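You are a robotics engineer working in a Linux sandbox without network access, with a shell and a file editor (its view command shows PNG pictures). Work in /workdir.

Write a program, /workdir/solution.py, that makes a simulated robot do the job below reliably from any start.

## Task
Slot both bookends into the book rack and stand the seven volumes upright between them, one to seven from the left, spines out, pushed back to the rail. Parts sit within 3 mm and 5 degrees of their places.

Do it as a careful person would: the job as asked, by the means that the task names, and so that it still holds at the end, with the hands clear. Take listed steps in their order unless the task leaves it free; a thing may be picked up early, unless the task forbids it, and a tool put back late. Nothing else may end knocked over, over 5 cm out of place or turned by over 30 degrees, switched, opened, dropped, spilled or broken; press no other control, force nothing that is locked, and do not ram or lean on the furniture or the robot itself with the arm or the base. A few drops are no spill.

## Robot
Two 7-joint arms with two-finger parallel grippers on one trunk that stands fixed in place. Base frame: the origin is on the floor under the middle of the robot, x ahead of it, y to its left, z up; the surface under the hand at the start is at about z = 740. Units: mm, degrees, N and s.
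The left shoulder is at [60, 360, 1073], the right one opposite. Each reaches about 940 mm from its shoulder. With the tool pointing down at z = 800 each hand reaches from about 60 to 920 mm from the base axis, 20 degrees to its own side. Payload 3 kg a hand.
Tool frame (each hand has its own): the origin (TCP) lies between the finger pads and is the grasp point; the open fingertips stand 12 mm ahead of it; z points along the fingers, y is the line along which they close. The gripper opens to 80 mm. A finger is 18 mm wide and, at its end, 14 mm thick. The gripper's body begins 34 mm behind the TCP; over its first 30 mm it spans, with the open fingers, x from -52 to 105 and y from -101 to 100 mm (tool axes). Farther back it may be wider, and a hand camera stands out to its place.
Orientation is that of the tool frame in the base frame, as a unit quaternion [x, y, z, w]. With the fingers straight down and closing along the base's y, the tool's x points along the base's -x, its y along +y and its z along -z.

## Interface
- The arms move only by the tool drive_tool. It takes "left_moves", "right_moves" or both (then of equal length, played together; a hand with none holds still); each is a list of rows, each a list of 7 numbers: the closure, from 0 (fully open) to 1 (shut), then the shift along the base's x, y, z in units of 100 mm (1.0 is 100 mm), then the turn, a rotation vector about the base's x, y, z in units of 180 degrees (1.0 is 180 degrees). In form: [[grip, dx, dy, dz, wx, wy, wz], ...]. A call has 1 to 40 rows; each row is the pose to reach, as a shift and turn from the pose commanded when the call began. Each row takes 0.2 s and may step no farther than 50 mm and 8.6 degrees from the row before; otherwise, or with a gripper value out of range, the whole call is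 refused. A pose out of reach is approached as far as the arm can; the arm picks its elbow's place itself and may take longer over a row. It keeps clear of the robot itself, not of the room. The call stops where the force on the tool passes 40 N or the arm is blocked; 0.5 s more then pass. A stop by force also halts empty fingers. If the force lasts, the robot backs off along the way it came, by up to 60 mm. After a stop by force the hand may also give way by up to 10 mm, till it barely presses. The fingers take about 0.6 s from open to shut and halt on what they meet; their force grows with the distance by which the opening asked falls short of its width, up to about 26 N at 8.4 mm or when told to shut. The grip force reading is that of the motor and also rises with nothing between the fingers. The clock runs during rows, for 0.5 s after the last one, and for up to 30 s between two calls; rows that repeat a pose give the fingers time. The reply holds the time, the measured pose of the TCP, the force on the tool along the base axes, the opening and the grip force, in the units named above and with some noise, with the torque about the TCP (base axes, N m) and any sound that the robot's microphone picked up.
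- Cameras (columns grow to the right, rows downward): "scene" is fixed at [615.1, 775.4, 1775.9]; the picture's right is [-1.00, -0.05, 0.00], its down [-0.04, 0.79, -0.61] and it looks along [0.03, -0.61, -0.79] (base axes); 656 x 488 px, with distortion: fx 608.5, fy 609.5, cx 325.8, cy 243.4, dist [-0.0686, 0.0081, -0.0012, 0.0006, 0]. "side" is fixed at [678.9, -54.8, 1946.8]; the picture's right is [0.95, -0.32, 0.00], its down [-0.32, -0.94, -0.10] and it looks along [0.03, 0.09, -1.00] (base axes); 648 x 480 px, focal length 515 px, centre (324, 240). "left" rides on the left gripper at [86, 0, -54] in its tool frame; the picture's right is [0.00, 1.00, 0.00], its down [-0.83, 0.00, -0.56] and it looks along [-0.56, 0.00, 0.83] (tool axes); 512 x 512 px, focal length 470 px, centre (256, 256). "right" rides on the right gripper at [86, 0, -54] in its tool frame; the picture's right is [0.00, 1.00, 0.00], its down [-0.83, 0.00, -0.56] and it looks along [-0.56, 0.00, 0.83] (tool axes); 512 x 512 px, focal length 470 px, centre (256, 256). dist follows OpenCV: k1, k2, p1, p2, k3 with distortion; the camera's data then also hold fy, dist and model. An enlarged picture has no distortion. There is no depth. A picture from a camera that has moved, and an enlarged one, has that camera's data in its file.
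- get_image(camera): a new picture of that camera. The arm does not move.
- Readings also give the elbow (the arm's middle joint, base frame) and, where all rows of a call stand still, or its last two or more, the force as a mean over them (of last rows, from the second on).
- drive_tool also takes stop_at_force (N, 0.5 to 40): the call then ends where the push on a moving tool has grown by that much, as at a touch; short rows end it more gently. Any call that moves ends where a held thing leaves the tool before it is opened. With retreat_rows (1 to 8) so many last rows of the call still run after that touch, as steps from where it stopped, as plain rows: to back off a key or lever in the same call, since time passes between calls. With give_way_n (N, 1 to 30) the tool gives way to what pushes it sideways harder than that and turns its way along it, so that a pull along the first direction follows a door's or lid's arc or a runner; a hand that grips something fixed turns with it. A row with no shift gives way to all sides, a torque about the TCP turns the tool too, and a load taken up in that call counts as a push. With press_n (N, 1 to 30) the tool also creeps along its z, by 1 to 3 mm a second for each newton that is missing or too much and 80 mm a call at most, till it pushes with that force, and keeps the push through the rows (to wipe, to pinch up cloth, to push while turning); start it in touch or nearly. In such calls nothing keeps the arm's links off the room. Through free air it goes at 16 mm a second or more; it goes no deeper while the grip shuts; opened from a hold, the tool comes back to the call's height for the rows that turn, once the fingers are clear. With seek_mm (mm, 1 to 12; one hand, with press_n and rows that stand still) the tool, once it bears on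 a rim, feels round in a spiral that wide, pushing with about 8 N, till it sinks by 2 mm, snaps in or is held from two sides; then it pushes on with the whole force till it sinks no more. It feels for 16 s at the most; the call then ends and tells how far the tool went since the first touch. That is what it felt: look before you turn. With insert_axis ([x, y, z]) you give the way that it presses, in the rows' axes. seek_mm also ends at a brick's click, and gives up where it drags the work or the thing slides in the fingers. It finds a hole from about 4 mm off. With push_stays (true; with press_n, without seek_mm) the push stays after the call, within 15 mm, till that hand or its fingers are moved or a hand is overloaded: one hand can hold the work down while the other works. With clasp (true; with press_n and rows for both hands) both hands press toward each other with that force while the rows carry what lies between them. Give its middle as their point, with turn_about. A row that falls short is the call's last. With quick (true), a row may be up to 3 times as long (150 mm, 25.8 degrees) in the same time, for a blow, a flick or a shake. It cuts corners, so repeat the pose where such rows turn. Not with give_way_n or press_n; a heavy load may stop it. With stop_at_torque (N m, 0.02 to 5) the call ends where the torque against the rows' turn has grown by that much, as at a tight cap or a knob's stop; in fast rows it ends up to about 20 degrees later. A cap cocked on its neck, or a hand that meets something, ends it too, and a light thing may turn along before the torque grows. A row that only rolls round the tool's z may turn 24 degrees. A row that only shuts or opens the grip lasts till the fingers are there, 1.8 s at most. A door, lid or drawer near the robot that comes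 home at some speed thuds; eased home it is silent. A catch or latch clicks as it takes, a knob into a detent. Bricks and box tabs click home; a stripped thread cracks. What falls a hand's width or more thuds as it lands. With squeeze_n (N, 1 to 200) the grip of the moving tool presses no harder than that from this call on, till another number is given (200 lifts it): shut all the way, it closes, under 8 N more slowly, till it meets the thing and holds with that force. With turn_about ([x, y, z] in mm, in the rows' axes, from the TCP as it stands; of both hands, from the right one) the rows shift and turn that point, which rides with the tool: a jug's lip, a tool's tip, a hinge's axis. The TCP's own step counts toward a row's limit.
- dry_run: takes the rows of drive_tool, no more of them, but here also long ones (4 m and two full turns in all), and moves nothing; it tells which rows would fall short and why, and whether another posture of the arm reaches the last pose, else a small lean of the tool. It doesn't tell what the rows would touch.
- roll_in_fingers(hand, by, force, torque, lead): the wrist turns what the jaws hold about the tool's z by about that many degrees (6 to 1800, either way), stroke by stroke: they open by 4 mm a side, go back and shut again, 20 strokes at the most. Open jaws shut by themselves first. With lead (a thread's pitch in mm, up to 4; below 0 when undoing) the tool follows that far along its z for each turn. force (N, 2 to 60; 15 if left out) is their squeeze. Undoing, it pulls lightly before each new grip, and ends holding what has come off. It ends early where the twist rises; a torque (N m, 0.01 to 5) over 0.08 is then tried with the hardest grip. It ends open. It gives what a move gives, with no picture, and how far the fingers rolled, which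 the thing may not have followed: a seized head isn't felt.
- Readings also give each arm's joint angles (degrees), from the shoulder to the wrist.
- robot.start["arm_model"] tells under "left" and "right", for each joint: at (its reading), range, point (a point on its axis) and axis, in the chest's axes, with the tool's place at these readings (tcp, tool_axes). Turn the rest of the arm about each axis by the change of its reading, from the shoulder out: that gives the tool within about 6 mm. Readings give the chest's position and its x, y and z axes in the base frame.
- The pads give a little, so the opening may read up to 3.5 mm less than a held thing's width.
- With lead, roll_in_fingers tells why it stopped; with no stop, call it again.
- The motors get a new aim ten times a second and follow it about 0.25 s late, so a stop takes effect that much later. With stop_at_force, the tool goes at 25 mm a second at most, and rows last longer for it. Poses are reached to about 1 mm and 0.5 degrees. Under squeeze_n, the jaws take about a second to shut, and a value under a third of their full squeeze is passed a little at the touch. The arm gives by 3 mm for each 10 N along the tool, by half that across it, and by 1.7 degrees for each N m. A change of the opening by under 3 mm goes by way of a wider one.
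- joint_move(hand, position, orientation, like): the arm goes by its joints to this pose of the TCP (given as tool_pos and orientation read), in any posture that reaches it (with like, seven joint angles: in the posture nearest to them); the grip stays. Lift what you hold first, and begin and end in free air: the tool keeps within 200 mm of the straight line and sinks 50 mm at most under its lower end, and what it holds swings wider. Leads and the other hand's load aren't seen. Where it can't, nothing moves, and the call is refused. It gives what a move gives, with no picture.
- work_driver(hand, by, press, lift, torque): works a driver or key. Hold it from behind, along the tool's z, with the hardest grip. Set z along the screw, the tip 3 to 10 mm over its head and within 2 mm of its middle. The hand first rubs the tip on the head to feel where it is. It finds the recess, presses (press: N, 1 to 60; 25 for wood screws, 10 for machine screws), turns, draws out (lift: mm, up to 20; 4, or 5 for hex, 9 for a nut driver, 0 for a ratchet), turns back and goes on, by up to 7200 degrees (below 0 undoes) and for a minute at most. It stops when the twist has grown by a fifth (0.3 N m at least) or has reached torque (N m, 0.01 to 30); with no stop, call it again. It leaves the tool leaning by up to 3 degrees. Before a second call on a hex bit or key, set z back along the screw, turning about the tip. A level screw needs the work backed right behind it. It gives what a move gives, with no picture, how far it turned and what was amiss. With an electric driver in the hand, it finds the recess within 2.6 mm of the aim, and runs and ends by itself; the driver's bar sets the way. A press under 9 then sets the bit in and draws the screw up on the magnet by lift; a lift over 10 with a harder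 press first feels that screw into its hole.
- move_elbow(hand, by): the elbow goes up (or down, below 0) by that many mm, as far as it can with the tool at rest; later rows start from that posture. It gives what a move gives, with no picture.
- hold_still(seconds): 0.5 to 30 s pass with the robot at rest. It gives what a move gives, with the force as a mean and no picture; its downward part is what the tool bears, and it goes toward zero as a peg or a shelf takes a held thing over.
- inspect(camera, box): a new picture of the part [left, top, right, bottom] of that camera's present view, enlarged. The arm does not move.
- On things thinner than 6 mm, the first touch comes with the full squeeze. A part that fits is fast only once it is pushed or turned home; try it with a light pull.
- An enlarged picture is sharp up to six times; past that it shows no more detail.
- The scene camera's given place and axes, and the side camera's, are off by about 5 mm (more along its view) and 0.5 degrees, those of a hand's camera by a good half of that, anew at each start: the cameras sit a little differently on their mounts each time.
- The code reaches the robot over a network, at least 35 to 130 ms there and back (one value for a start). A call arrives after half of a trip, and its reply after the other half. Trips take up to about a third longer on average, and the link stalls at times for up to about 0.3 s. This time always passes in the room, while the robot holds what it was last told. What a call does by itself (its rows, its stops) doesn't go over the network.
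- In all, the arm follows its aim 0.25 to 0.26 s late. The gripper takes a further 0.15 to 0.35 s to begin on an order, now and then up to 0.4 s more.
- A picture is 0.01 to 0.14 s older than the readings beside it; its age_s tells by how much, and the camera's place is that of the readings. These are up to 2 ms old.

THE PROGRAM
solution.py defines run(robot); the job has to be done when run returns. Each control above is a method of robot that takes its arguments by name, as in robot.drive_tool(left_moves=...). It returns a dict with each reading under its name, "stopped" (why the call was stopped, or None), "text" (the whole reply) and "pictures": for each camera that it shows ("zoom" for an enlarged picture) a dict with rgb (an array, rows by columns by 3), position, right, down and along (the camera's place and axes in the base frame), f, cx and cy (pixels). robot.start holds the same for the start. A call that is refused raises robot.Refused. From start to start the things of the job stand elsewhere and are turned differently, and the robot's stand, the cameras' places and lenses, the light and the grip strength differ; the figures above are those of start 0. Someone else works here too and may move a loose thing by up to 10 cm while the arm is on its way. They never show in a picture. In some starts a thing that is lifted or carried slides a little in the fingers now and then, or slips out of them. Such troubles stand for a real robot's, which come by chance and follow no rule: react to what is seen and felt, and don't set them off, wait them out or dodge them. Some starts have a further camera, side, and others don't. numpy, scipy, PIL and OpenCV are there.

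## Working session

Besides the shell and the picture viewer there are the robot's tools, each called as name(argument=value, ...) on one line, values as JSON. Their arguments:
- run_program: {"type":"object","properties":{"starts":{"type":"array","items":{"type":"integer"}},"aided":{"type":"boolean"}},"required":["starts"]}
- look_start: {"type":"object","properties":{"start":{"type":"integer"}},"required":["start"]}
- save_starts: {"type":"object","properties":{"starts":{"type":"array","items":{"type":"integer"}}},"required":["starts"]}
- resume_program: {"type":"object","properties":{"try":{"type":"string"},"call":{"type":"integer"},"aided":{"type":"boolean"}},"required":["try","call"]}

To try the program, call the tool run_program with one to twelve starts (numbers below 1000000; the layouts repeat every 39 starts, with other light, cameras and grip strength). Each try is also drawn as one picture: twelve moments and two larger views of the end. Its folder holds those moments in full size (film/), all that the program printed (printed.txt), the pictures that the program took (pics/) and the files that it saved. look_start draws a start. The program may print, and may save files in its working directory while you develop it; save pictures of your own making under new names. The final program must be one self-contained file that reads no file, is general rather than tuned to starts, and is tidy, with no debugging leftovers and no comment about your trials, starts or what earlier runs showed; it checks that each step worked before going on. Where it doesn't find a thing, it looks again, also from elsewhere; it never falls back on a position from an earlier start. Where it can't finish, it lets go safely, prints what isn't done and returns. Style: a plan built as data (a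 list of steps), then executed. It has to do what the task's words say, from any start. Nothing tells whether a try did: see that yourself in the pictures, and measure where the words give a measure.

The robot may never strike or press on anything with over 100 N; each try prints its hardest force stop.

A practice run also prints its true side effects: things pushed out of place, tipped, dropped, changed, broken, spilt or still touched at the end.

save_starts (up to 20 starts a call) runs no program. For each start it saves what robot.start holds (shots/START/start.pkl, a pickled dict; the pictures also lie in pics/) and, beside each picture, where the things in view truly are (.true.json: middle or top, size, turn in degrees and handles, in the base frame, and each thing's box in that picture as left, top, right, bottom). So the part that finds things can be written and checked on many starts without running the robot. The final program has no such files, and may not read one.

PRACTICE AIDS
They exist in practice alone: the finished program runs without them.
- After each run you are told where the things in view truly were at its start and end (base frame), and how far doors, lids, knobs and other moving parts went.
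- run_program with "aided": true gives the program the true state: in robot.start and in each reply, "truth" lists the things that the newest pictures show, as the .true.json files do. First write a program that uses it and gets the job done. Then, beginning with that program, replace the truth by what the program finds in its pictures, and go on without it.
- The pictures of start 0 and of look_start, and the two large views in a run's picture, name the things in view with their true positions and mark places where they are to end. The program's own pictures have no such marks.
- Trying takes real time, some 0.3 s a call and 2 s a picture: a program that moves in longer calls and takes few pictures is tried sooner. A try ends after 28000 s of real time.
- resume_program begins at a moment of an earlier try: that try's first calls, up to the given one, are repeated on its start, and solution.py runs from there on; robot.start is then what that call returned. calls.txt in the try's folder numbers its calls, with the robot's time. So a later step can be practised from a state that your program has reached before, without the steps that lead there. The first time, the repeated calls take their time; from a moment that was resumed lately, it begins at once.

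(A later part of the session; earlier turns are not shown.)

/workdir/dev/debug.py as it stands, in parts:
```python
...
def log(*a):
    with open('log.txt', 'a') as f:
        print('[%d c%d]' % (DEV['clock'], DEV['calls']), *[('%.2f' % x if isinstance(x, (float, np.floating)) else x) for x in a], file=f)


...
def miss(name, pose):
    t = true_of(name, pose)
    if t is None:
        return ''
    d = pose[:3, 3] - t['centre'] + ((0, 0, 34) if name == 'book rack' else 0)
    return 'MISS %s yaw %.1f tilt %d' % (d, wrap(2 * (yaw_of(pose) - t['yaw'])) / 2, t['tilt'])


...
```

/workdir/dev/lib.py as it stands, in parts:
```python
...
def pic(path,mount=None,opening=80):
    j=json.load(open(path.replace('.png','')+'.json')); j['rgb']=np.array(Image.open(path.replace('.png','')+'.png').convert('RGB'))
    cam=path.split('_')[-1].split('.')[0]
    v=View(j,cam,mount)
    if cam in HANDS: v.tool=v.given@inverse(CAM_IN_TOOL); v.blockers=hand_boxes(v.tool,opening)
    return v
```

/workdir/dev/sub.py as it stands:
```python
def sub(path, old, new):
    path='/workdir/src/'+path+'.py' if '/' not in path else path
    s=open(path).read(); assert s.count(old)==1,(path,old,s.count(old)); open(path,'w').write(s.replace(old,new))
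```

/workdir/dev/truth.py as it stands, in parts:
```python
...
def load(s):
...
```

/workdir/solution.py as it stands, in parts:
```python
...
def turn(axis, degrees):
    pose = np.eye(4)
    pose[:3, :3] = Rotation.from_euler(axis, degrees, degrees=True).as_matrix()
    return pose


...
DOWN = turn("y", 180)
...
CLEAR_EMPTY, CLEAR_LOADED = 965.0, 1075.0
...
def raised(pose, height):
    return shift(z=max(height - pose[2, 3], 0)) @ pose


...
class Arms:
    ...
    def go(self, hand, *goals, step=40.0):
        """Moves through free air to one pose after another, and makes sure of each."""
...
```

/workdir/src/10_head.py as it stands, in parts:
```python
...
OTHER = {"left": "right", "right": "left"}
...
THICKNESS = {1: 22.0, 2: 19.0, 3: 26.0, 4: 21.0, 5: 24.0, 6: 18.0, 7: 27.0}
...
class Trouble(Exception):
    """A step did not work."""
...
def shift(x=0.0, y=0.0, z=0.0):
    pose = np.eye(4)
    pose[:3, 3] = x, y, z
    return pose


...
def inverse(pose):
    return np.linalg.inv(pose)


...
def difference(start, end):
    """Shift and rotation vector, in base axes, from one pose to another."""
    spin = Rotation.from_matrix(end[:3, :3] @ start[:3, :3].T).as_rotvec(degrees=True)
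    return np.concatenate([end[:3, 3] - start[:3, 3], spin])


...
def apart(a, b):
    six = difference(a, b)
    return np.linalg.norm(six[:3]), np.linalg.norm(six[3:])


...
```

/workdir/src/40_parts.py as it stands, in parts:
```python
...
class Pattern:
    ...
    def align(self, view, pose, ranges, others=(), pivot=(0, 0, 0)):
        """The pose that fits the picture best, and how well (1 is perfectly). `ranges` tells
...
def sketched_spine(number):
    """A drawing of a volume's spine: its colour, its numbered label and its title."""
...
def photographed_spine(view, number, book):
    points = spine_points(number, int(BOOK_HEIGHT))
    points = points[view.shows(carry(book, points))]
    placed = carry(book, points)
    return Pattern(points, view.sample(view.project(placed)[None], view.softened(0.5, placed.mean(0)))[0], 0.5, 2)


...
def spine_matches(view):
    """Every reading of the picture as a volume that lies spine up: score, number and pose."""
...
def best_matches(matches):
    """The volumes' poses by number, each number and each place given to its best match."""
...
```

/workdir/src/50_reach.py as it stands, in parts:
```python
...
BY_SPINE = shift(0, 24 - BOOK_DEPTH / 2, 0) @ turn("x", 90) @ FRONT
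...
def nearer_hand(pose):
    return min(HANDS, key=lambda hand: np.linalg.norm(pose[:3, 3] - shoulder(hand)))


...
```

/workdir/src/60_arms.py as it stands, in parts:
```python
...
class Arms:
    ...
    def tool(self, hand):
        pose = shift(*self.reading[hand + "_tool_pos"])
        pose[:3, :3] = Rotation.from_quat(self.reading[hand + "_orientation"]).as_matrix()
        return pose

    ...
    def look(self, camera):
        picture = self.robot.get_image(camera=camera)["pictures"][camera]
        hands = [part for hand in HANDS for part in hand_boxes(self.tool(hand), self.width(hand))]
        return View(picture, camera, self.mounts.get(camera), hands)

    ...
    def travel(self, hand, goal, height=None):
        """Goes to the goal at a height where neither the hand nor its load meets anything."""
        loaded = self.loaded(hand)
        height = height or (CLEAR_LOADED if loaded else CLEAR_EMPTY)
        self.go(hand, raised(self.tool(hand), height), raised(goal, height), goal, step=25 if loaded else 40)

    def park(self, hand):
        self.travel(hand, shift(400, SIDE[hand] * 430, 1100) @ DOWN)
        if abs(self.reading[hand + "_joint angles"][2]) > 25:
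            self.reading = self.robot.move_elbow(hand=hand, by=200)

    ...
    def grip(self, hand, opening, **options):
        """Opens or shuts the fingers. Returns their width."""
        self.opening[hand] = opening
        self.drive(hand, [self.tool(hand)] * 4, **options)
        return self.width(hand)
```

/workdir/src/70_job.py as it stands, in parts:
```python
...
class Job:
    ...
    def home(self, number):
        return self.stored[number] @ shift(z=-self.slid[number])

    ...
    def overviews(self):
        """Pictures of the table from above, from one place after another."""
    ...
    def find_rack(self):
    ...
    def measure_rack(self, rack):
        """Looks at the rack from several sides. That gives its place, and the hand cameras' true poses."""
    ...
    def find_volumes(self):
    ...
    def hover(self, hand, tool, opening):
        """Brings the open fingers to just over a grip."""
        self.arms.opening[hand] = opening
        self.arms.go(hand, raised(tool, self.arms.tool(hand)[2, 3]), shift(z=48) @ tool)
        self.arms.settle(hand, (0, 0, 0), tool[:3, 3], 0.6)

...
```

```bash
cd /workdir; tail -32 runs/020_start92/log.txt | cut -c1-200; echo; tail -12 runs/020_start112/log.txt | cut -c1-200; grep -n -B6 -A2 "left the tool" runs/020_start112/replies.txt | cut -c1-260;  grep -n -B4 -A1 "left the tool" runs/018_start83/replies.txt | cut -c1-260
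```

```text
[53 c34] measure 6 [ 870.3 -126.9  740.   -90.4] 0.99 MISS [-0.7  0.1  0. ] yaw 0.6 tilt 0 [ 2.8  1.2  1.1 -0.2 -0.1  0.1] [ 0.3  0.8  3.   0.2 -0.1 -0. ]
[53 c34] == find the volumes
[78 c44] volumes 1 [-0.6  1.   0.5]  2 [0.1 1.1 0.5] yaw 3 [-0.1  0.5  0.5]  4 [-0.   1.   0.5]  5 [0.4 0.4 0.5] yaw 6 [-0.1  0.6  0.5]  7 [1.  1.2 0.5] yaw
[78 c44] == find the left bookend
[95 c49] bookend left 22.60 MISS [-0.9 -2.   0.4] yaw 0.4 tilt 1
[95 c49] == find the right bookend
[104 c54] bookend right 25.19 MISS [0.2 1.7 0.4] yaw 0.2 tilt 1
[104 c54] == set the rack within reach
[110 c58] move rack right tow [100.   58.4  61. ] [-0.3  0.5 -0.8] [ 821.6 -111.2  740.  -112.1]
[155 c63]   rail True 24.30 [5.9, 0.9, 1.7] [ 0.7 -0.1  0.3]
[158 c64]   down True [ 825.2 -115.2  742.  -111.9] 24.00 [5.6, -4.2, 8.3] [0.35, 0.53, 0.01]
[201 c90] measure 6 [ 824.2 -115.2  740.  -111. ] 0.99 MISS [-0.8  0.8  0. ] yaw 0.0 tilt 0 [ 2.   1.   1.8 -0.2  0.1  0. ] [ 1.   0.5  2.2  0.2 -0.1 -0.2]
[210 c95] move rack right tow [ 0. 60. 61.] [-0.3  0.2 -0.9] [ 768.4 -118.4  740.  -118.4]
[248 c99]   rail True 18.10 [6.7, 2.0, 1.5] [-0.6  0.1  0.3]
[250 c100]   down True [ 771.1 -119.4  742.2 -119.2] 18.40 [8.0, -0.6, 2.9] [0.44, 0.63, -0.52]
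[287 c123] measure 6 [ 772.9 -116.   740.  -121.8] 0.99 MISS [-1.1  1.   0. ] yaw 0.2 tilt 0 [ 1.7  1.4  1.9 -0.1  0.1  0.1] [ 0.2 -0.1  2.4  0.1 -0.1 -0.3]
[294 c126] move rack right lift [ 0. 61. 55.] [-0.2  0.  -1. ] [ 730.4 -141.9  755.  -157.5]
[339 c131]   rail True 14.60 [-0.3, 0.2, -13.0] [ 0.7  0.  -0.2]
[349 c133]   down True [ 730.  -141.7  739.9 -157.5] 14.60 [-1.5, -0.5, -8.4] [-0.54, -0.5, -0.09]
[389 c157] measure 6 [ 731.6 -140.7  740.  -156.9] 0.98 MISS [-0.4  1.3  0. ] yaw 0.1 tilt 0 [ 3.3  1.4  2.3 -0.1 -0.1 -0. ] [ 0.1  0.3  2.5  0.1 -0.  -0.4]
[399 c164] move rack right tow [-100.   60.   61.] [-0.3  0.2 -0.9] [ 660.7 -139.4  740.  -164.1]
[428 c169]   rail True 17.80 [-2.5, -4.0, 1.8] [-0.6 -0.2  0.2]
[430 c170]   down True [ 663.5 -138.7  741.9 -165.1] 17.80 [9.0, -2.9, 4.0] [0.69, -0.15, -0.43]
[473 c198] measure 6 [ 662.8 -137.1  740.  -165.1] 0.99 MISS [-0.2  0.9  0. ] yaw 0.9 tilt 0 [ 3.5  1.9  2.2 -0.1 -0.1 -0.1] [ 0.3  0.4  3.2  0.1 -0.  -0.4]
[473 c198] == make way for the hands
[480 c201] volume 3 0 0.90 [-0.1 -0.3  0.6] MISS [-0.2  0.2  0.5] yaw 0.8 tilt 90
[485 c205]   again 0.96
[492 c207]   take 3 0.89 25.90 [0.1, -0.5, 0.2] [0.02, 0.0, -0.04]
[500 c210]   slid 3 -60.00 -60.02
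[508 c216] volume 7 0 0.66 [-0.9 -0.3  0.1] MISS [0.1 0.8 0.5] yaw 0.6 tilt 90
[508 c216] TROUBLE volume 7 is not where it was
[542 c238] measure 6 [ 662.7 -137.   740.  -165.1] 0.96 MISS [-0.3  1.   0. ] yaw 0.9 tilt 0 [ 3.2  1.5  2.3 -0.1 -0.  -0. ] [-0.2 -0.1  3.2  0.1  0.  -0.3]

[432 c226] bookend right 11.15 MISS [   9.5 -494.     0.5] yaw -3.7 tilt 0
[434 c228] bookend right 9.68 MISS [  11.2 -487.2    0.5] yaw -3.7 tilt 0
[439 c231] bookend right 4.60 MISS [  33.3 -245.4    0.5] yaw -3.6 tilt 0
[441 c233] bookend right 5.16 MISS [  25.2 -249.8    0.5] yaw -3.6 tilt 0
[441 c233] TROUBLE the bookend on the right is not to be seen
[468 c251] measure 6 [701.3  20.7 740.  -90.1] 0.98 MISS [-0.7 -0.3  0. ] yaw -0.1 tilt 0 [-1.4  0.1  0.2  0.1 -0.2 -0.2] [-1.3 -0.6  1.7 -0.1 -0.1  0.2]
[472 c253] bookend right 11.36 MISS [   9.3 -492.9    0.5] yaw -3.7 tilt 0
[473 c255] bookend right 10.06 MISS [  11.2 -487.8    0.5] yaw -3.7 tilt 0
[479 c258] bookend right 6.16 MISS [  33.9 -244.1    0.5] yaw -3.6 tilt 0
[480 c260] bookend right 5.78 MISS [  24.7 -249.7    0.5] yaw -3.6 tilt 0
[480 c260] TROUBLE the bookend on the right is not to be seen
[480 c261] == let go
195-195 381.0 drive_tool  ('r', 4, [715.7, -391.2, 934.8], 'w', 30.1, 0.1, 'F', [0.4, -0.2, 0.4], 'T', [-0.03, 0.0, -0.02]) 
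196-196 381.7 drive_tool  ('r', 1, [713.8, -390.2, 934.8], 'w', 30.1, 0.1, 'F', [0.5, 0.9, 0.3], 'T', [0.0, 0.02, -0.01]) 
197-197 387.3 drive_tool  ('r', 25, [713.2, -388.4, 884.3], 'w', 30.1, 0.0, 'F', [0.5, -0.7, 0.0], 'T', [-0.03, -0.02, -0.01]) 
198-198 389.3 drive_tool  ('r', 4, [713.3, -388.2, 884.2], 'w', 1.9, 25.5, 'F', [-0.4, 1.8, -0.2], 'T', [0.21, -0.02, 0.0]) 
199-199 391.0 drive_tool  ('r', 6, [714.3, -389.4, 924.4], 'w', 1.9, 25.2, 'F', [-0.7, 0.0, -0.8], 'T', [-0.03, 0.03, 0.0]) 
200-200 392.6 drive_tool  ('r', 5, [713.9, -387.5, 1020.3], 'w', 1.9, 24.9, 'F', [-0.3, 1.1, -2.9], 'T', [0.02, 0.01, -0.03]) 
201:201 396.6 drive_tool  ('r', 15, [691.1, -49.1, 1020.4], 'w', 0.2, 19.5, 'F', [-0.1, -0.4, 0.2], 'T', [0.03, -0.02, -0.01]) stopped in row 15 (right hand): the held thing left the tool; the comm
202-202 None get_image scene 
203-203 400.1 drive_tool  ('r', 14, [403.0, -429.5, 1099.1], 'w', 0.2, 19.5, 'F', [0.3, -0.5, 0.2], 'T', [0.0, 0.02, 0.0]) 
115-115 258.5 drive_tool  ('l', 4, [696.7, 353.5, 898.2], 'w', 1.8, 37.7, 'F', [0.3, -1.9, 0.3], 'T', [-0.3, 0.0, 0.09]) 
116-116 260.3 drive_tool  ('l', 6, [696.8, 354.6, 938.9], 'w', 1.7, 37.7, 'F', [0.3, -0.4, -0.7], 'T', [-0.09, 0.05, -0.02]) 
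117-117 261.1 move_elbow  
118-118 262.7 drive_tool  ('l', 5, [695.9, 355.2, 1021.3], 'w', 1.7, 38.0, 'F', [-0.2, -0.1, -2.3], 'T', [0.03, 0.07, 0.02]) 
119:119 264.2 drive_tool  ('l', 12, [687.6, 271.0, 1022.9], 'w', 0.1, 26.0, 'F', [1.4, -0.1, 0.1], 'T', [0.13, -0.01, 0.04]) stopped in row 5 (left hand): the held thing left the tool; the comman
120-120 None get_image scene 
```

```bash
cd /workdir; grep -h "hold" runs/0{19,20}_start*/log.txt | awk '{print}' | python -c "
import sys,re
import numpy as np
for l in sys.stdin:
    m=re.search(r'hold (\S+) \[(.*?)\] (\S+)',l)
    if not m: continue
    v=np.array(m.group(2).split(),float)
    if np.abs(v).max()>4 or float(m.group(1))<0.8: print(l.strip()[:150])
"; grep -c "hold" runs/020_start8[245]/log.txt; grep -h "TROUBLE" runs/0{19,20}_start*/log.txt | cut -c1-150
```

```text
[673 c323]   hold 0.97 [  0.1 -24.1   1.    0. ] 21.00 MISS [-0.2  0.4 -1.9] yaw 0.1 tilt 45
[313 c150]   hold 0.96 [ -1.9 -21.8   1.1   0.4] 21.70 MISS [ 2.6 -0.3 -3.1] yaw -0.1 tilt 45
[778 c355]   hold 0.96 [  0.7 -27.5   2.6   2.5] 23.70 MISS [ 0.6  0.4 -2.1] yaw 0.2 tilt 47
runs/020_start82/log.txt:14
runs/020_start84/log.txt:14
runs/020_start85/log.txt:14
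[240 c133] TROUBLE the left bookend does not go into its slot
[132 c62] TROUBLE the rack cannot be brought within reach of both hands
[777 c360] TROUBLE volume 3 is not seen in its place
[1094 c514] TROUBLE the right hand does not reach [ 790.  -10. 1075.]
[1138 c542] TROUBLE the right hand does not reach [ 790.  -11. 1075.]
[1180 c568] TROUBLE the right hand does not reach [ 790.  -11. 1075.]
[396 c201] TROUBLE the right hand was stopped: stopped in row 15 (right hand): the held thing left the tool; the commanded pose is now the measured on
[441 c233] TROUBLE the bookend on the right is not to be seen
[480 c260] TROUBLE the bookend on the right is not to be seen
[508 c216] TROUBLE volume 7 is not where it was
```

```bash
cd /workdir; ls runs/020_start92/pics | grep png | tail -14; grep -h "^.* volume [0-9] " runs/0{19,20}_start*/log.txt | grep MISS | awk '{print $4, $6}' | sort -k2 -n | head -12 | tr '\n' ';'; cat dev/sheet.py; cat dev/sub.py
```

```text
219_left.png
226_right.png
229_right.png
232_right.png
235_right.png
240_right.png
251_right.png
252_scene.png
258_left.png
261_left.png
263_left.png
268_right.png
271_right.png
274_right.png
7 0.66;7 0.74;5 0.75;2 0.76;6 0.79;7 0.79;3 0.81;7 0.81;2 0.82;2 0.82;2 0.82;3 0.82;import sys,pickle,numpy as np,cv2
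from PIL import Image
d=sys.argv[1]; names=sys.argv[3:]; cols=int(sys.argv[2])
ims=[]
for n in names:
    im=np.array(Image.open(f'{d}/{n}').convert('RGB')) if n.endswith(('.png','.jpg')) else pickle.load(open(f'{d}/{n}.pkl','rb'))[0]['rgb']
    ims.append(cv2.resize(im,(512,512)))
while len(ims)%cols: ims.append(np.zeros_like(ims[0]))
Image.fromarray(np.vstack([np.hstack(ims[i:i+cols]) for i in range(0,len(ims),cols)])).save('/workdir/pics/a.png')
def sub(path, old, new):
    path='/workdir/src/'+path+'.py' if '/' not in path else path
    s=open(path).read(); assert s.count(old)==1,(path,old,s.count(old)); open(path,'w').write(s.replace(old,new))
```

```bash
cd /workdir; python dev/sheet.py runs/020_start92/pics 2 251_right.png 252_scene.png; grep "get_image" runs/020_start92/replies.txt | tail -9; grep -H "volume [0-9] .* 0\.7[0-9] " runs/0{19,20}_start*/log.txt | cut -c1-130
```

```text
205 None get_image right 
216 None get_image right 
217 None get_image scene 
223 None get_image left 
226 None get_image left 
228 None get_image left 
233 None get_image right 
235 None get_image right 
238 None get_image right 
runs/019_start105/log.txt:[1171 c538] volume 7 0.00 0.79 [-0.   0.1  0.1] MISS [-1.   0.5  0.5] yaw 0.6 tilt 90
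runs/019_start90/log.txt:[965 c468] volume 6 0.00 0.79 [0.7 0.8 0.1] MISS [1.  0.6 0.5] yaw 0.4 tilt 90
runs/020_start108/log.txt:[483 c216] volume 2 0.00 0.76 [0.3 0.5 0. ] MISS [-0.4  0.4  0.5] yaw 0.1 tilt 90
runs/020_start108/log.txt:[796 c355] volume 5 0.00 0.75 [-0.2  0.8  0.1] MISS [-0.5  0.3  0.5] yaw 0.3 tilt 90
runs/020_start108/log.txt:[1022 c457] volume 7 0.00 0.74 [ 0.2  0.3 -0.2] MISS [0.  0.7 0.5] yaw 0.2 tilt 90
```

View /workdir/pics/a.png

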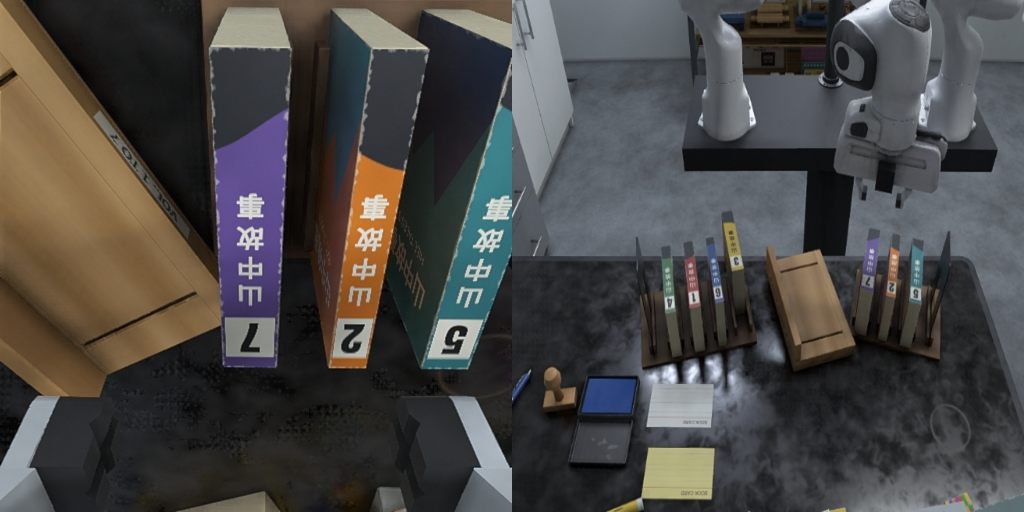

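```bash
cd /workdir; cat dev/lib.py; cat dev/t_front.py | head -30; cat runs/020_start92/pics/251_right.json | head -c 600
```

```text
import glob,pickle,sys
src=''.join(open(f).read() for f in sorted(glob.glob('/workdir/src/*.py')))
exec(compile(src,'src','exec'))
np.set_printoptions(precision=2,suppress=True,linewidth=170)
from PIL import Image
CAM_IN_TOOL=shift(86,0,-54); CAM_IN_TOOL[:3,:3]=np.array([[0,1,0],[-.8277,0,-.5611],[-.5611,0,.8277]]).T
def ld(f,hand,mount=None,opening=80):
    p,T=pickle.load(open(f,'rb')); v=View(p,hand,mount); v.blockers=hand_boxes(v.given@inverse(CAM_IN_TOOL),opening); return v,T
def tr(T,name): return [t for t in T if t['name']==name][0]
import json,os
def pic(path,mount=None,opening=80):
    j=json.load(open(path.replace('.png','')+'.json')); j['rgb']=np.array(Image.open(path.replace('.png','')+'.png').convert('RGB'))
    cam=path.split('_')[-1].split('.')[0]
    v=View(j,cam,mount)
    if cam in HANDS: v.tool=v.given@inverse(CAM_IN_TOOL); v.blockers=hand_boxes(v.tool,opening)
    return v
exec(open('/workdir/dev/lib.py').read())
import re
for d in sorted(glob.glob('runs/01[78]_*')):
    m=re.search(r'c(\d+)\]   stands 1',open(d+'/log.txt').read())
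    if not m: continue
    c=int(m.group(1)); k=[int(l.split()[0]) for l in open(d+'/replies.txt') if 'get_image' in l].index(c); f=sorted(glob.glob(d+'/pics/*.png'),key=lambda f:int(f.split('/')[-1].split('_')[0])); f=[x for x in f if '/000_' not in x]; f=f[min(k,len(f)-1)]; v=pic(f); T=json.load(open(d+'/truth_%d.json'%c)); r=tr(T,'book rack')
    R,_=fit_rack([v],on_table(*r['centre'][:2],r['yaw']),(8,4,2),[])
    o=d[5:]
    for g in (bookend_place(1),shift(-20)@bookend_place(1),shift(-40)@bookend_place(1)):
        p,s=fit_bookend(v,R@g,3,3); o+='  %.1f %s'%(s,difference(g,inverse(R)@p)[[0,1,4]].round(1))
    e=[carry(inverse(R),t['centre']).round(1) for t in T if 'bookend' in t['name']]
    print(o,max(e,key=lambda e:e[0]),f[-12:])
{"position": [547.4, 24.2, 1019.0], "right": [0.2646, 0.9643, -0.0032], "down": [0.7994, -0.2175, 0.56], "along": [0.5394, -0.1507, -0.8285], "f": 469.8, "cx": 256.0, "cy": 256.0, "age_s": 0.026}
```

```bash
cd /workdir; cat > dev/t_sketch.py <<'E'
exec(open('/workdir/dev/lib.py').read())
import re
from multiprocessing import Pool
NAMES = {1: 'red', 2: 'orange', 3: 'yellow', 4: 'green', 5: 'teal', 6: 'blue', 7: 'purple'}
def one(d):
    out=[]
    calls=[int(l.split()[0]) for l in open(d+'/replies.txt') if 'get_image' in l]
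    fs=[x for x in sorted(glob.glob(d+'/pics/*.png'),key=lambda f:int(f.split('/')[-1].split('_')[0])) if '/000_' not in x]
    if len(fs)!=len(calls): return []
    for m in re.finditer(r'c(\d+)\] volume (\d) ',open(d+'/log.txt').read()):
        c,n=int(m.group(1)),int(m.group(2)); v=pic(fs[calls.index(c)],opening=60)
        book=v.tool@inverse(BY_SPINE@shift(20,0,-136)); row=[]
        for sh in (0,1,2):
            p=sketched_spine(n); p.shading=sh; row.append(p.align(v,book,(10,0,10,0,4,0))[1])
            w=[]
            for k in THICKNESS:
                if k!=n:
                    p=sketched_spine(k); p.shading=sh; w.append(p.align(v,book,(4,0,4,0,0,0))[1])
            row.append(max(w))
        out.append((d[5:],n,row))
    return out
R=sum(Pool(8).map(one,sorted(glob.glob('runs/019_*')+glob.glob('runs/020_*'))),[])
A=np.array([r[2] for r in R]); print(len(A))
print('min',A.min(0)); print('p5',np.percentile(A,5,0)); print('med',np.median(A,0)); print('max',A.max(0))
for i in np.argsort(A[:,0])[:6]: print(R[i][:2],A[i])
E
nproc; OMP_NUM_THREADS=1 timeout 550 python dev/t_sketch.py
```

```text
2
124
min [0.68 0.5  0.7  0.5  0.69 0.53]
p5 [0.78 0.54 0.83 0.52 0.83 0.54]
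med [0.87 0.68 0.89 0.71 0.9  0.71]
max [0.94 0.81 0.94 0.83 0.94 0.83]
('020_start92', 7) [0.68 0.62 0.9  0.71 0.9  0.71]
('020_start89', 2) [0.69 0.64 0.7  0.73 0.69 0.72]
('020_start108', 5) [0.75 0.74 0.88 0.82 0.88 0.82]
('020_start108', 7) [0.75 0.66 0.91 0.71 0.91 0.71]
('020_start87', 2) [0.75 0.67 0.76 0.76 0.76 0.76]
('020_start102', 2) [0.77 0.66 0.78 0.76 0.78 0.76]
```

```bash
cd /workdir; cat > dev/which.py <<'E'
import sys,glob,re
def which(d,pat):
    calls=[int(l.split()[0]) for l in open(d+'/replies.txt') if 'get_image' in l]
    fs=[x for x in sorted(glob.glob(d+'/pics/*.png'),key=lambda f:int(f.split('/')[-1].split('_')[0])) if '/000_' not in x]
    return [fs[max(i for i,c in enumerate(calls) if c<=int(m.group(1)))] for m in re.finditer(r'c(\d+)\] +'+pat,open(d+'/log.txt').read())]
if __name__=='__main__': print(*which(sys.argv[1],sys.argv[2]))
E
a=$(python dev/which.py runs/020_start89 "volume 2 "); b=$(python dev/which.py runs/020_start87 "volume 2 "); python dev/sheet.py . 2 $a $b; grep -h "\] volume 2" runs/020_start8[79]/log.txt
```

```text
[400 c191] volume 2 0.00 0.85 [-0.5  0.6  0. ] MISS [-0.2  0.2  0.5] yaw 0.4 tilt 90
[559 c282] volume 2 0.00 0.85 [1.1 0.1 0. ] MISS [-0.6 -0.6  0.5] yaw 0.0 tilt 90
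```

View /workdir/pics/a.png

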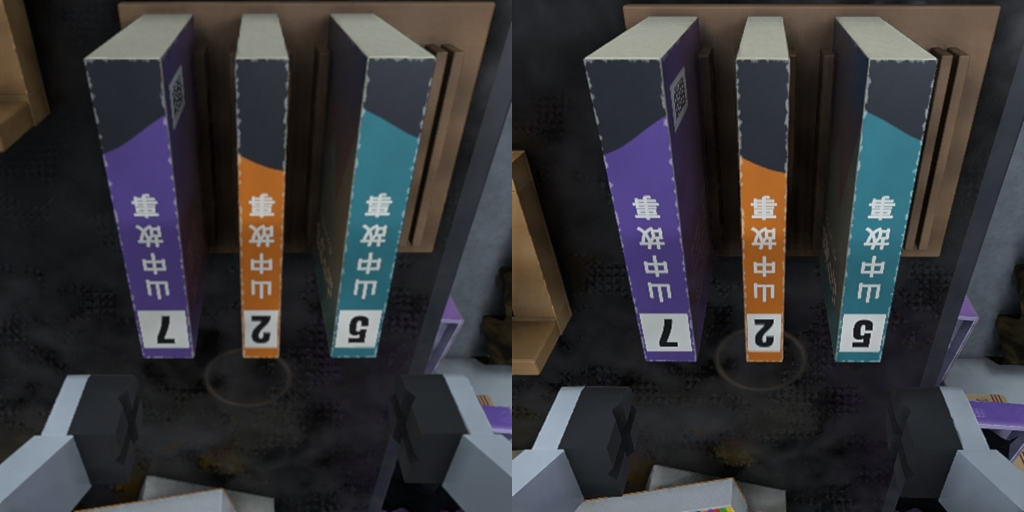

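```bash
cd /workdir; cp -r src dev/src_020; cat > /tmp/e.py <<'E'
import sys; sys.path.insert(0,'dev')
from sub import sub
sub('40_parts','def sketched_spine(number):','def sketched_spine(number, shading=0):')
sub('40_parts','image.reshape(-1, 3), 1.3)','image.reshape(-1, 3), 1.3, shading)')
sub('50_reach','PLATE[2] / 2 - 27)','PLATE[2] / 2 - 30.5)')
sub('70_job','''        self.stored = {}        # thing: its pose in its holder, as last seen there
''','''        self.sought = set(THICKNESS)    # the volumes whose place is not known, or in doubt
        self.stored = {}        # thing: its pose in its holder, as last seen there
''')
sub('70_job','''        self.arms.opening[hand] = opening
        self.arms.travel(hand, tool)
        return hand
''','''        self.arms.grip(hand, opening)
        self.arms.travel(hand, tool)
        return hand
''')
sub('70_job','''                del self.held[thing], self.stored[thing]
        if self.rack is not None and not self.measure_rack(self.rack):
            self.find_rack()
''','''                del self.held[thing]
                self.sought |= {thing} & set(THICKNESS)
        if self.rack is not None and not self.measure_rack(self.rack):
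            self.find_rack()
        if self.stored:
            self.find_volumes()
''')
sub('70_job','''        wanted, matches, found = set(THICKNESS) - set(self.placed) - set(self.held), [], {}
        views = self.overviews()
        while not wanted <= set(found):
            view = next(views, None)
            if view is None:
                raise Trouble(f"volumes {sorted(wanted - set(found))} are not to be seen")
            matches += spine_matches(view)
            found = best_matches(matches)
        self.stored.update({number: found[number] for number in wanted})
        log("volumes", *["%d %s" % (n, miss(n, found[n])[5:22]) for n in sorted(wanted)])  # dev
''','''        views, matches, found = self.overviews(), [], {}
        while not self.sought <= set(found):
            view = next(views, None)
            if view is None:
                raise Trouble(f"volumes {sorted(self.sought - set(found))} are not to be seen")
            matches += spine_matches(view)
            found = best_matches(matches)
        self.stored.update({number: book for number, book in found.items() if number in self.waiting()})
        self.sought.clear()
        log("volumes", *["%d %s" % (n, found[n][:2, 3]) for n in sorted(found)])  # dev
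''')
sub('70_job','''    def boxes(self, but=None):
        """The volumes and bookends, as boxes that may block a view."""''','''    def waiting(self):
        return set(THICKNESS) - set(self.placed) - set(self.held)

    def boxes(self):
        """The volumes and bookends, as boxes that may block a view."""''')
sub('70_job','''(4 if thing in THICKNESS else 12, 4, 4))
                for thing, pose in poses.items() if thing != but]''','''(4 if thing in THICKNESS else 12, 4, 4)) for thing, pose in poses.items()]''')
sub('70_job','''        raise Trouble(f"the bookend on the {hand} is not to be seen")
''','''        self.sought |= self.waiting()
        raise Trouble(f"the bookend on the {hand} is not to be seen")
''')
sub('70_job','''        if number not in self.stored:
            self.find_volumes()
        if offset is None:''','''        if offset is None:''')
sub('70_job','nearer_hand(self.stored[number]), shift','nearer_hand(self.home(number)), shift')
sub('70_job','''        book, score = sketched_spine(number).align(view, self.stored[number], (10, 0, 10, 0, 4, 0))
        log("volume", number, offset, score, difference(self.stored[number], book)[[0, 1, 5]], miss(number, book))  # dev
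        if score > 0.7:
            self.stored[number], self.spines[number] = book, photographed_spine(view, number, book)
            self.hover(hand, book @ grip, THICKNESS[number] + 5)
            _, score = self.spines[number].align(arms.look(hand), book, (3, 2, 3, 0, 0, 0))
            log("  again", score)  # dev
        if score <= 0.7:
            del self.stored[number]
            raise Trouble(f"volume {number} is not where it was")
''','''        book, score = sketched_spine(number, 1).align(view, self.stored[number], (10, 0, 10, 0, 4, 0))
        best = max(sketched_spine(other, 1).align(view, book, (1, 0, 1, 0, 0, 0))[1] for other in THICKNESS)
        log("volume", number, offset, score, best, difference(self.stored[number], book)[[0, 1, 5]], miss(number, book))  # dev
        there = score > max(0.7, best - 0.04)
        if there:
            self.stored[number], self.spines[number] = book, photographed_spine(view, number, book)
            self.hover(hand, book @ grip, THICKNESS[number] + 5)
            _, score = self.spines[number].align(arms.look(hand), book, (3, 2, 3, 0, 0, 0))
            log("  again", score)  # dev
        if not (there and score > 0.7):
            self.sought.add(number)
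            raise Trouble(f"volume {number} is not where it was")
''')
sub('70_job','''        arms.opening[hand] = 0
        if apart(arms.tool(hand), start)[0] > 40:
            arms.park(OTHER[hand])
            arms.travel(hand, start)
        arms.grip(hand, 0)
''','''        arms.grip(hand, 0)
        if apart(arms.tool(hand), start)[0] > 40:
            arms.park(OTHER[hand])
            arms.travel(hand, start)
''')
sub('70_job','except (Trouble, job.arms.robot.Refused) as caught:','except Exception as caught:')
sub('70_job','''            log("TROUBLE", trouble)  # dev
''','''            log("TROUBLE", trouble, "" if isinstance(trouble, Trouble) else __import__("traceback").format_exc())  # dev
''')
E
python /tmp/e.py; grep -n "boxes(" src/70_job.py | grep -v "self.boxes()"; cat dev/t_plan.py; python - <<'E'
import json,glob
for s in range(39):
    T=json.load(open(glob.glob(f'/workdir/shots/{s}/pics/*scene.true.json')[0]))
    T=T if isinstance(T,list) else T.get('things',T)
    ys=[(round(t['centre'][1]),t['name']) for t in T if ' volume' in t['name'] and abs(t['centre'][1])<40]
    if ys: print(s,ys)
E
```

```text
46:    def boxes(self):
exec(open('/workdir/dev/lib.py').read())
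sys.path.insert(0,'dev'); from truth import load
import time
N={'red':1,'orange':2,'yellow':3,'green':4,'teal':5,'blue':6,'purple':7}
def f(r): return '(%4d %4d %4d)'%(r[0,3],r[1,3],yaw_of(r))
def g(h,G): return '%s x%d axis %s'%(h[0],G[0,3],G[:2,2])
for s in (map(int,sys.argv[1:]) if sys.argv[1:] else range(39)):
    t,_=load(s); r=t['book rack']; R=on_table(*r['centre'][:2],r['yaw'])
    V={N[k.split()[0]]:on_table(*v['centre'][:2],v['yaw']+90,800.5)@LYING for k,v in t.items() if 'volume' in k}
    E=[on_table(*v['centre'][:2],v['yaw'],830.5) for k,v in t.items() if 'bookend' in k]
    P=RackPlanner(V,E,[R]); o='%2d '%s+f(R); t0=time.time()
    for k in range(5):
        if P.well_placed(R[None])[0]: o+=' OK reach %d room %d'%(P.working_reach(R[None])[0],P.room(R[None])[0])+''.join(' %d:%d'%(n,d) for n in V for d in offset_needed(V[n],R[None]) if d); break
        T=P.moves(R)
        if not T: o+=' STUCK'; break
        h,G,path,lift=T[0]; o+=" h%d"%(P.carried(h,G,R,path[0])[0,2,3]-740) if lift else ""; R=path[-1]; o+=(' lift ' if lift else ' TOW %d '%(15*len(path)))+g(h,G)+f(R)
    print(o,'%.0fs'%(time.time()-t0),flush=True)
14 [(-7, 'purple volume')]
```

```bash
cd /workdir; cat > /tmp/e.py <<'E'
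import sys; sys.path.insert(0,'dev')
from sub import sub
sub('60_arms','''    def travel(self, hand, goal, height=None):
        """Goes to the goal at a height where neither the hand nor its load meets anything."""
        loaded = self.loaded(hand)
        height = height or (CLEAR_LOADED if loaded else CLEAR_EMPTY)
        self.go(hand, raised(self.tool(hand), height), raised(goal, height), goal, step=25 if loaded else 40)
''','''    def travel(self, hand, goal, height=None, opening=None):
        """Goes to the goal at a height where neither the hand nor its load meets anything.
        The fingers take their new opening once they are up there."""
        clear, step = (CLEAR_LOADED, 25) if self.loaded(hand) else (CLEAR_EMPTY, 40)
        self.go(hand, raised(self.tool(hand), height or clear), step=step)
        if opening is not None:
            self.opening[hand] = opening
        self.go(hand, raised(goal, height or clear), goal, step=step)
''')
sub('70_job','''        self.arms.grip(hand, opening)
        self.arms.travel(hand, tool)
        return hand
''','''        self.arms.travel(hand, tool, opening=opening)
        return hand
''')
sub('70_job','''                self.arms.opening[hand] = 80
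                self.arms.travel(hand, shift(x, y, 1230) @ turn("y", 10) @ DOWN)
''','''                self.arms.travel(hand, shift(x, y, 1230) @ turn("y", 10) @ DOWN, opening=80)
''')
sub('70_job','''            self.arms.park(OTHER[hand])
            self.arms.opening[hand] = 80
            rings''','''            self.arms.park(OTHER[hand])
            rings''')
sub('70_job','self.arms.travel(hand, poses[k])','self.arms.travel(hand, poses[k], opening=80)')
sub('70_job','''        self.arms.opening[hand] = 80
        for book, outward''','''        for book, outward''')
sub('70_job','''                    self.arms.travel(hand, tool)
                    plate''','''                    self.arms.travel(hand, tool, opening=80)
                    plate''')
sub('70_job','''        arms.opening[hand] = 42
        arms.travel(hand, raised(tool @ shift(z=-45), CLEAR_EMPTY))
''','''        arms.travel(hand, raised(tool @ shift(z=-45), CLEAR_EMPTY), opening=42)
''')
sub('70_job','''        arms.opening[hand] = 60
        arms.travel(hand, self.stored[number] @ BY_SPINE @ shift(20, 0, -136))
''','''        arms.travel(hand, self.stored[number] @ BY_SPINE @ shift(20, 0, -136), opening=60)
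''')
E
python /tmp/e.py; grep -n "opening\[" src/70_job.py; cat dev/build.py; python dev/build.py; python -c "import ast;ast.parse(open('solution.py').read())"; python -m pyflakes solution.py 2>&1 | head
```

```text
235:        self.arms.opening[hand] = opening
241:        arms, start, opening = self.arms, self.arms.tool(hand), self.arms.opening[hand]
311:        arms.opening[taker] = THICKNESS[number] + 30
import glob,sys,re
final='final' in sys.argv
files=sorted(glob.glob('/workdir/src/*.py'))
text=''.join(open(f).read() for f in files)
if final:
    text=''.join(l for l in text.splitlines(True) if not l.rstrip().endswith('# dev'))
else:
    text+=open('/workdir/dev/debug.py').read()
    for a in sys.argv[1:]: text+=open(a).read()
compile(text,'solution','exec')
open('/workdir/solution.py','w').write(text); print(len(text.splitlines()),'lines')
1552 lines
python3.13: No module named pyflakes
```

```bash
cd /workdir; cp solution.py dev/sol_021.py
```

```text
(no output)
```

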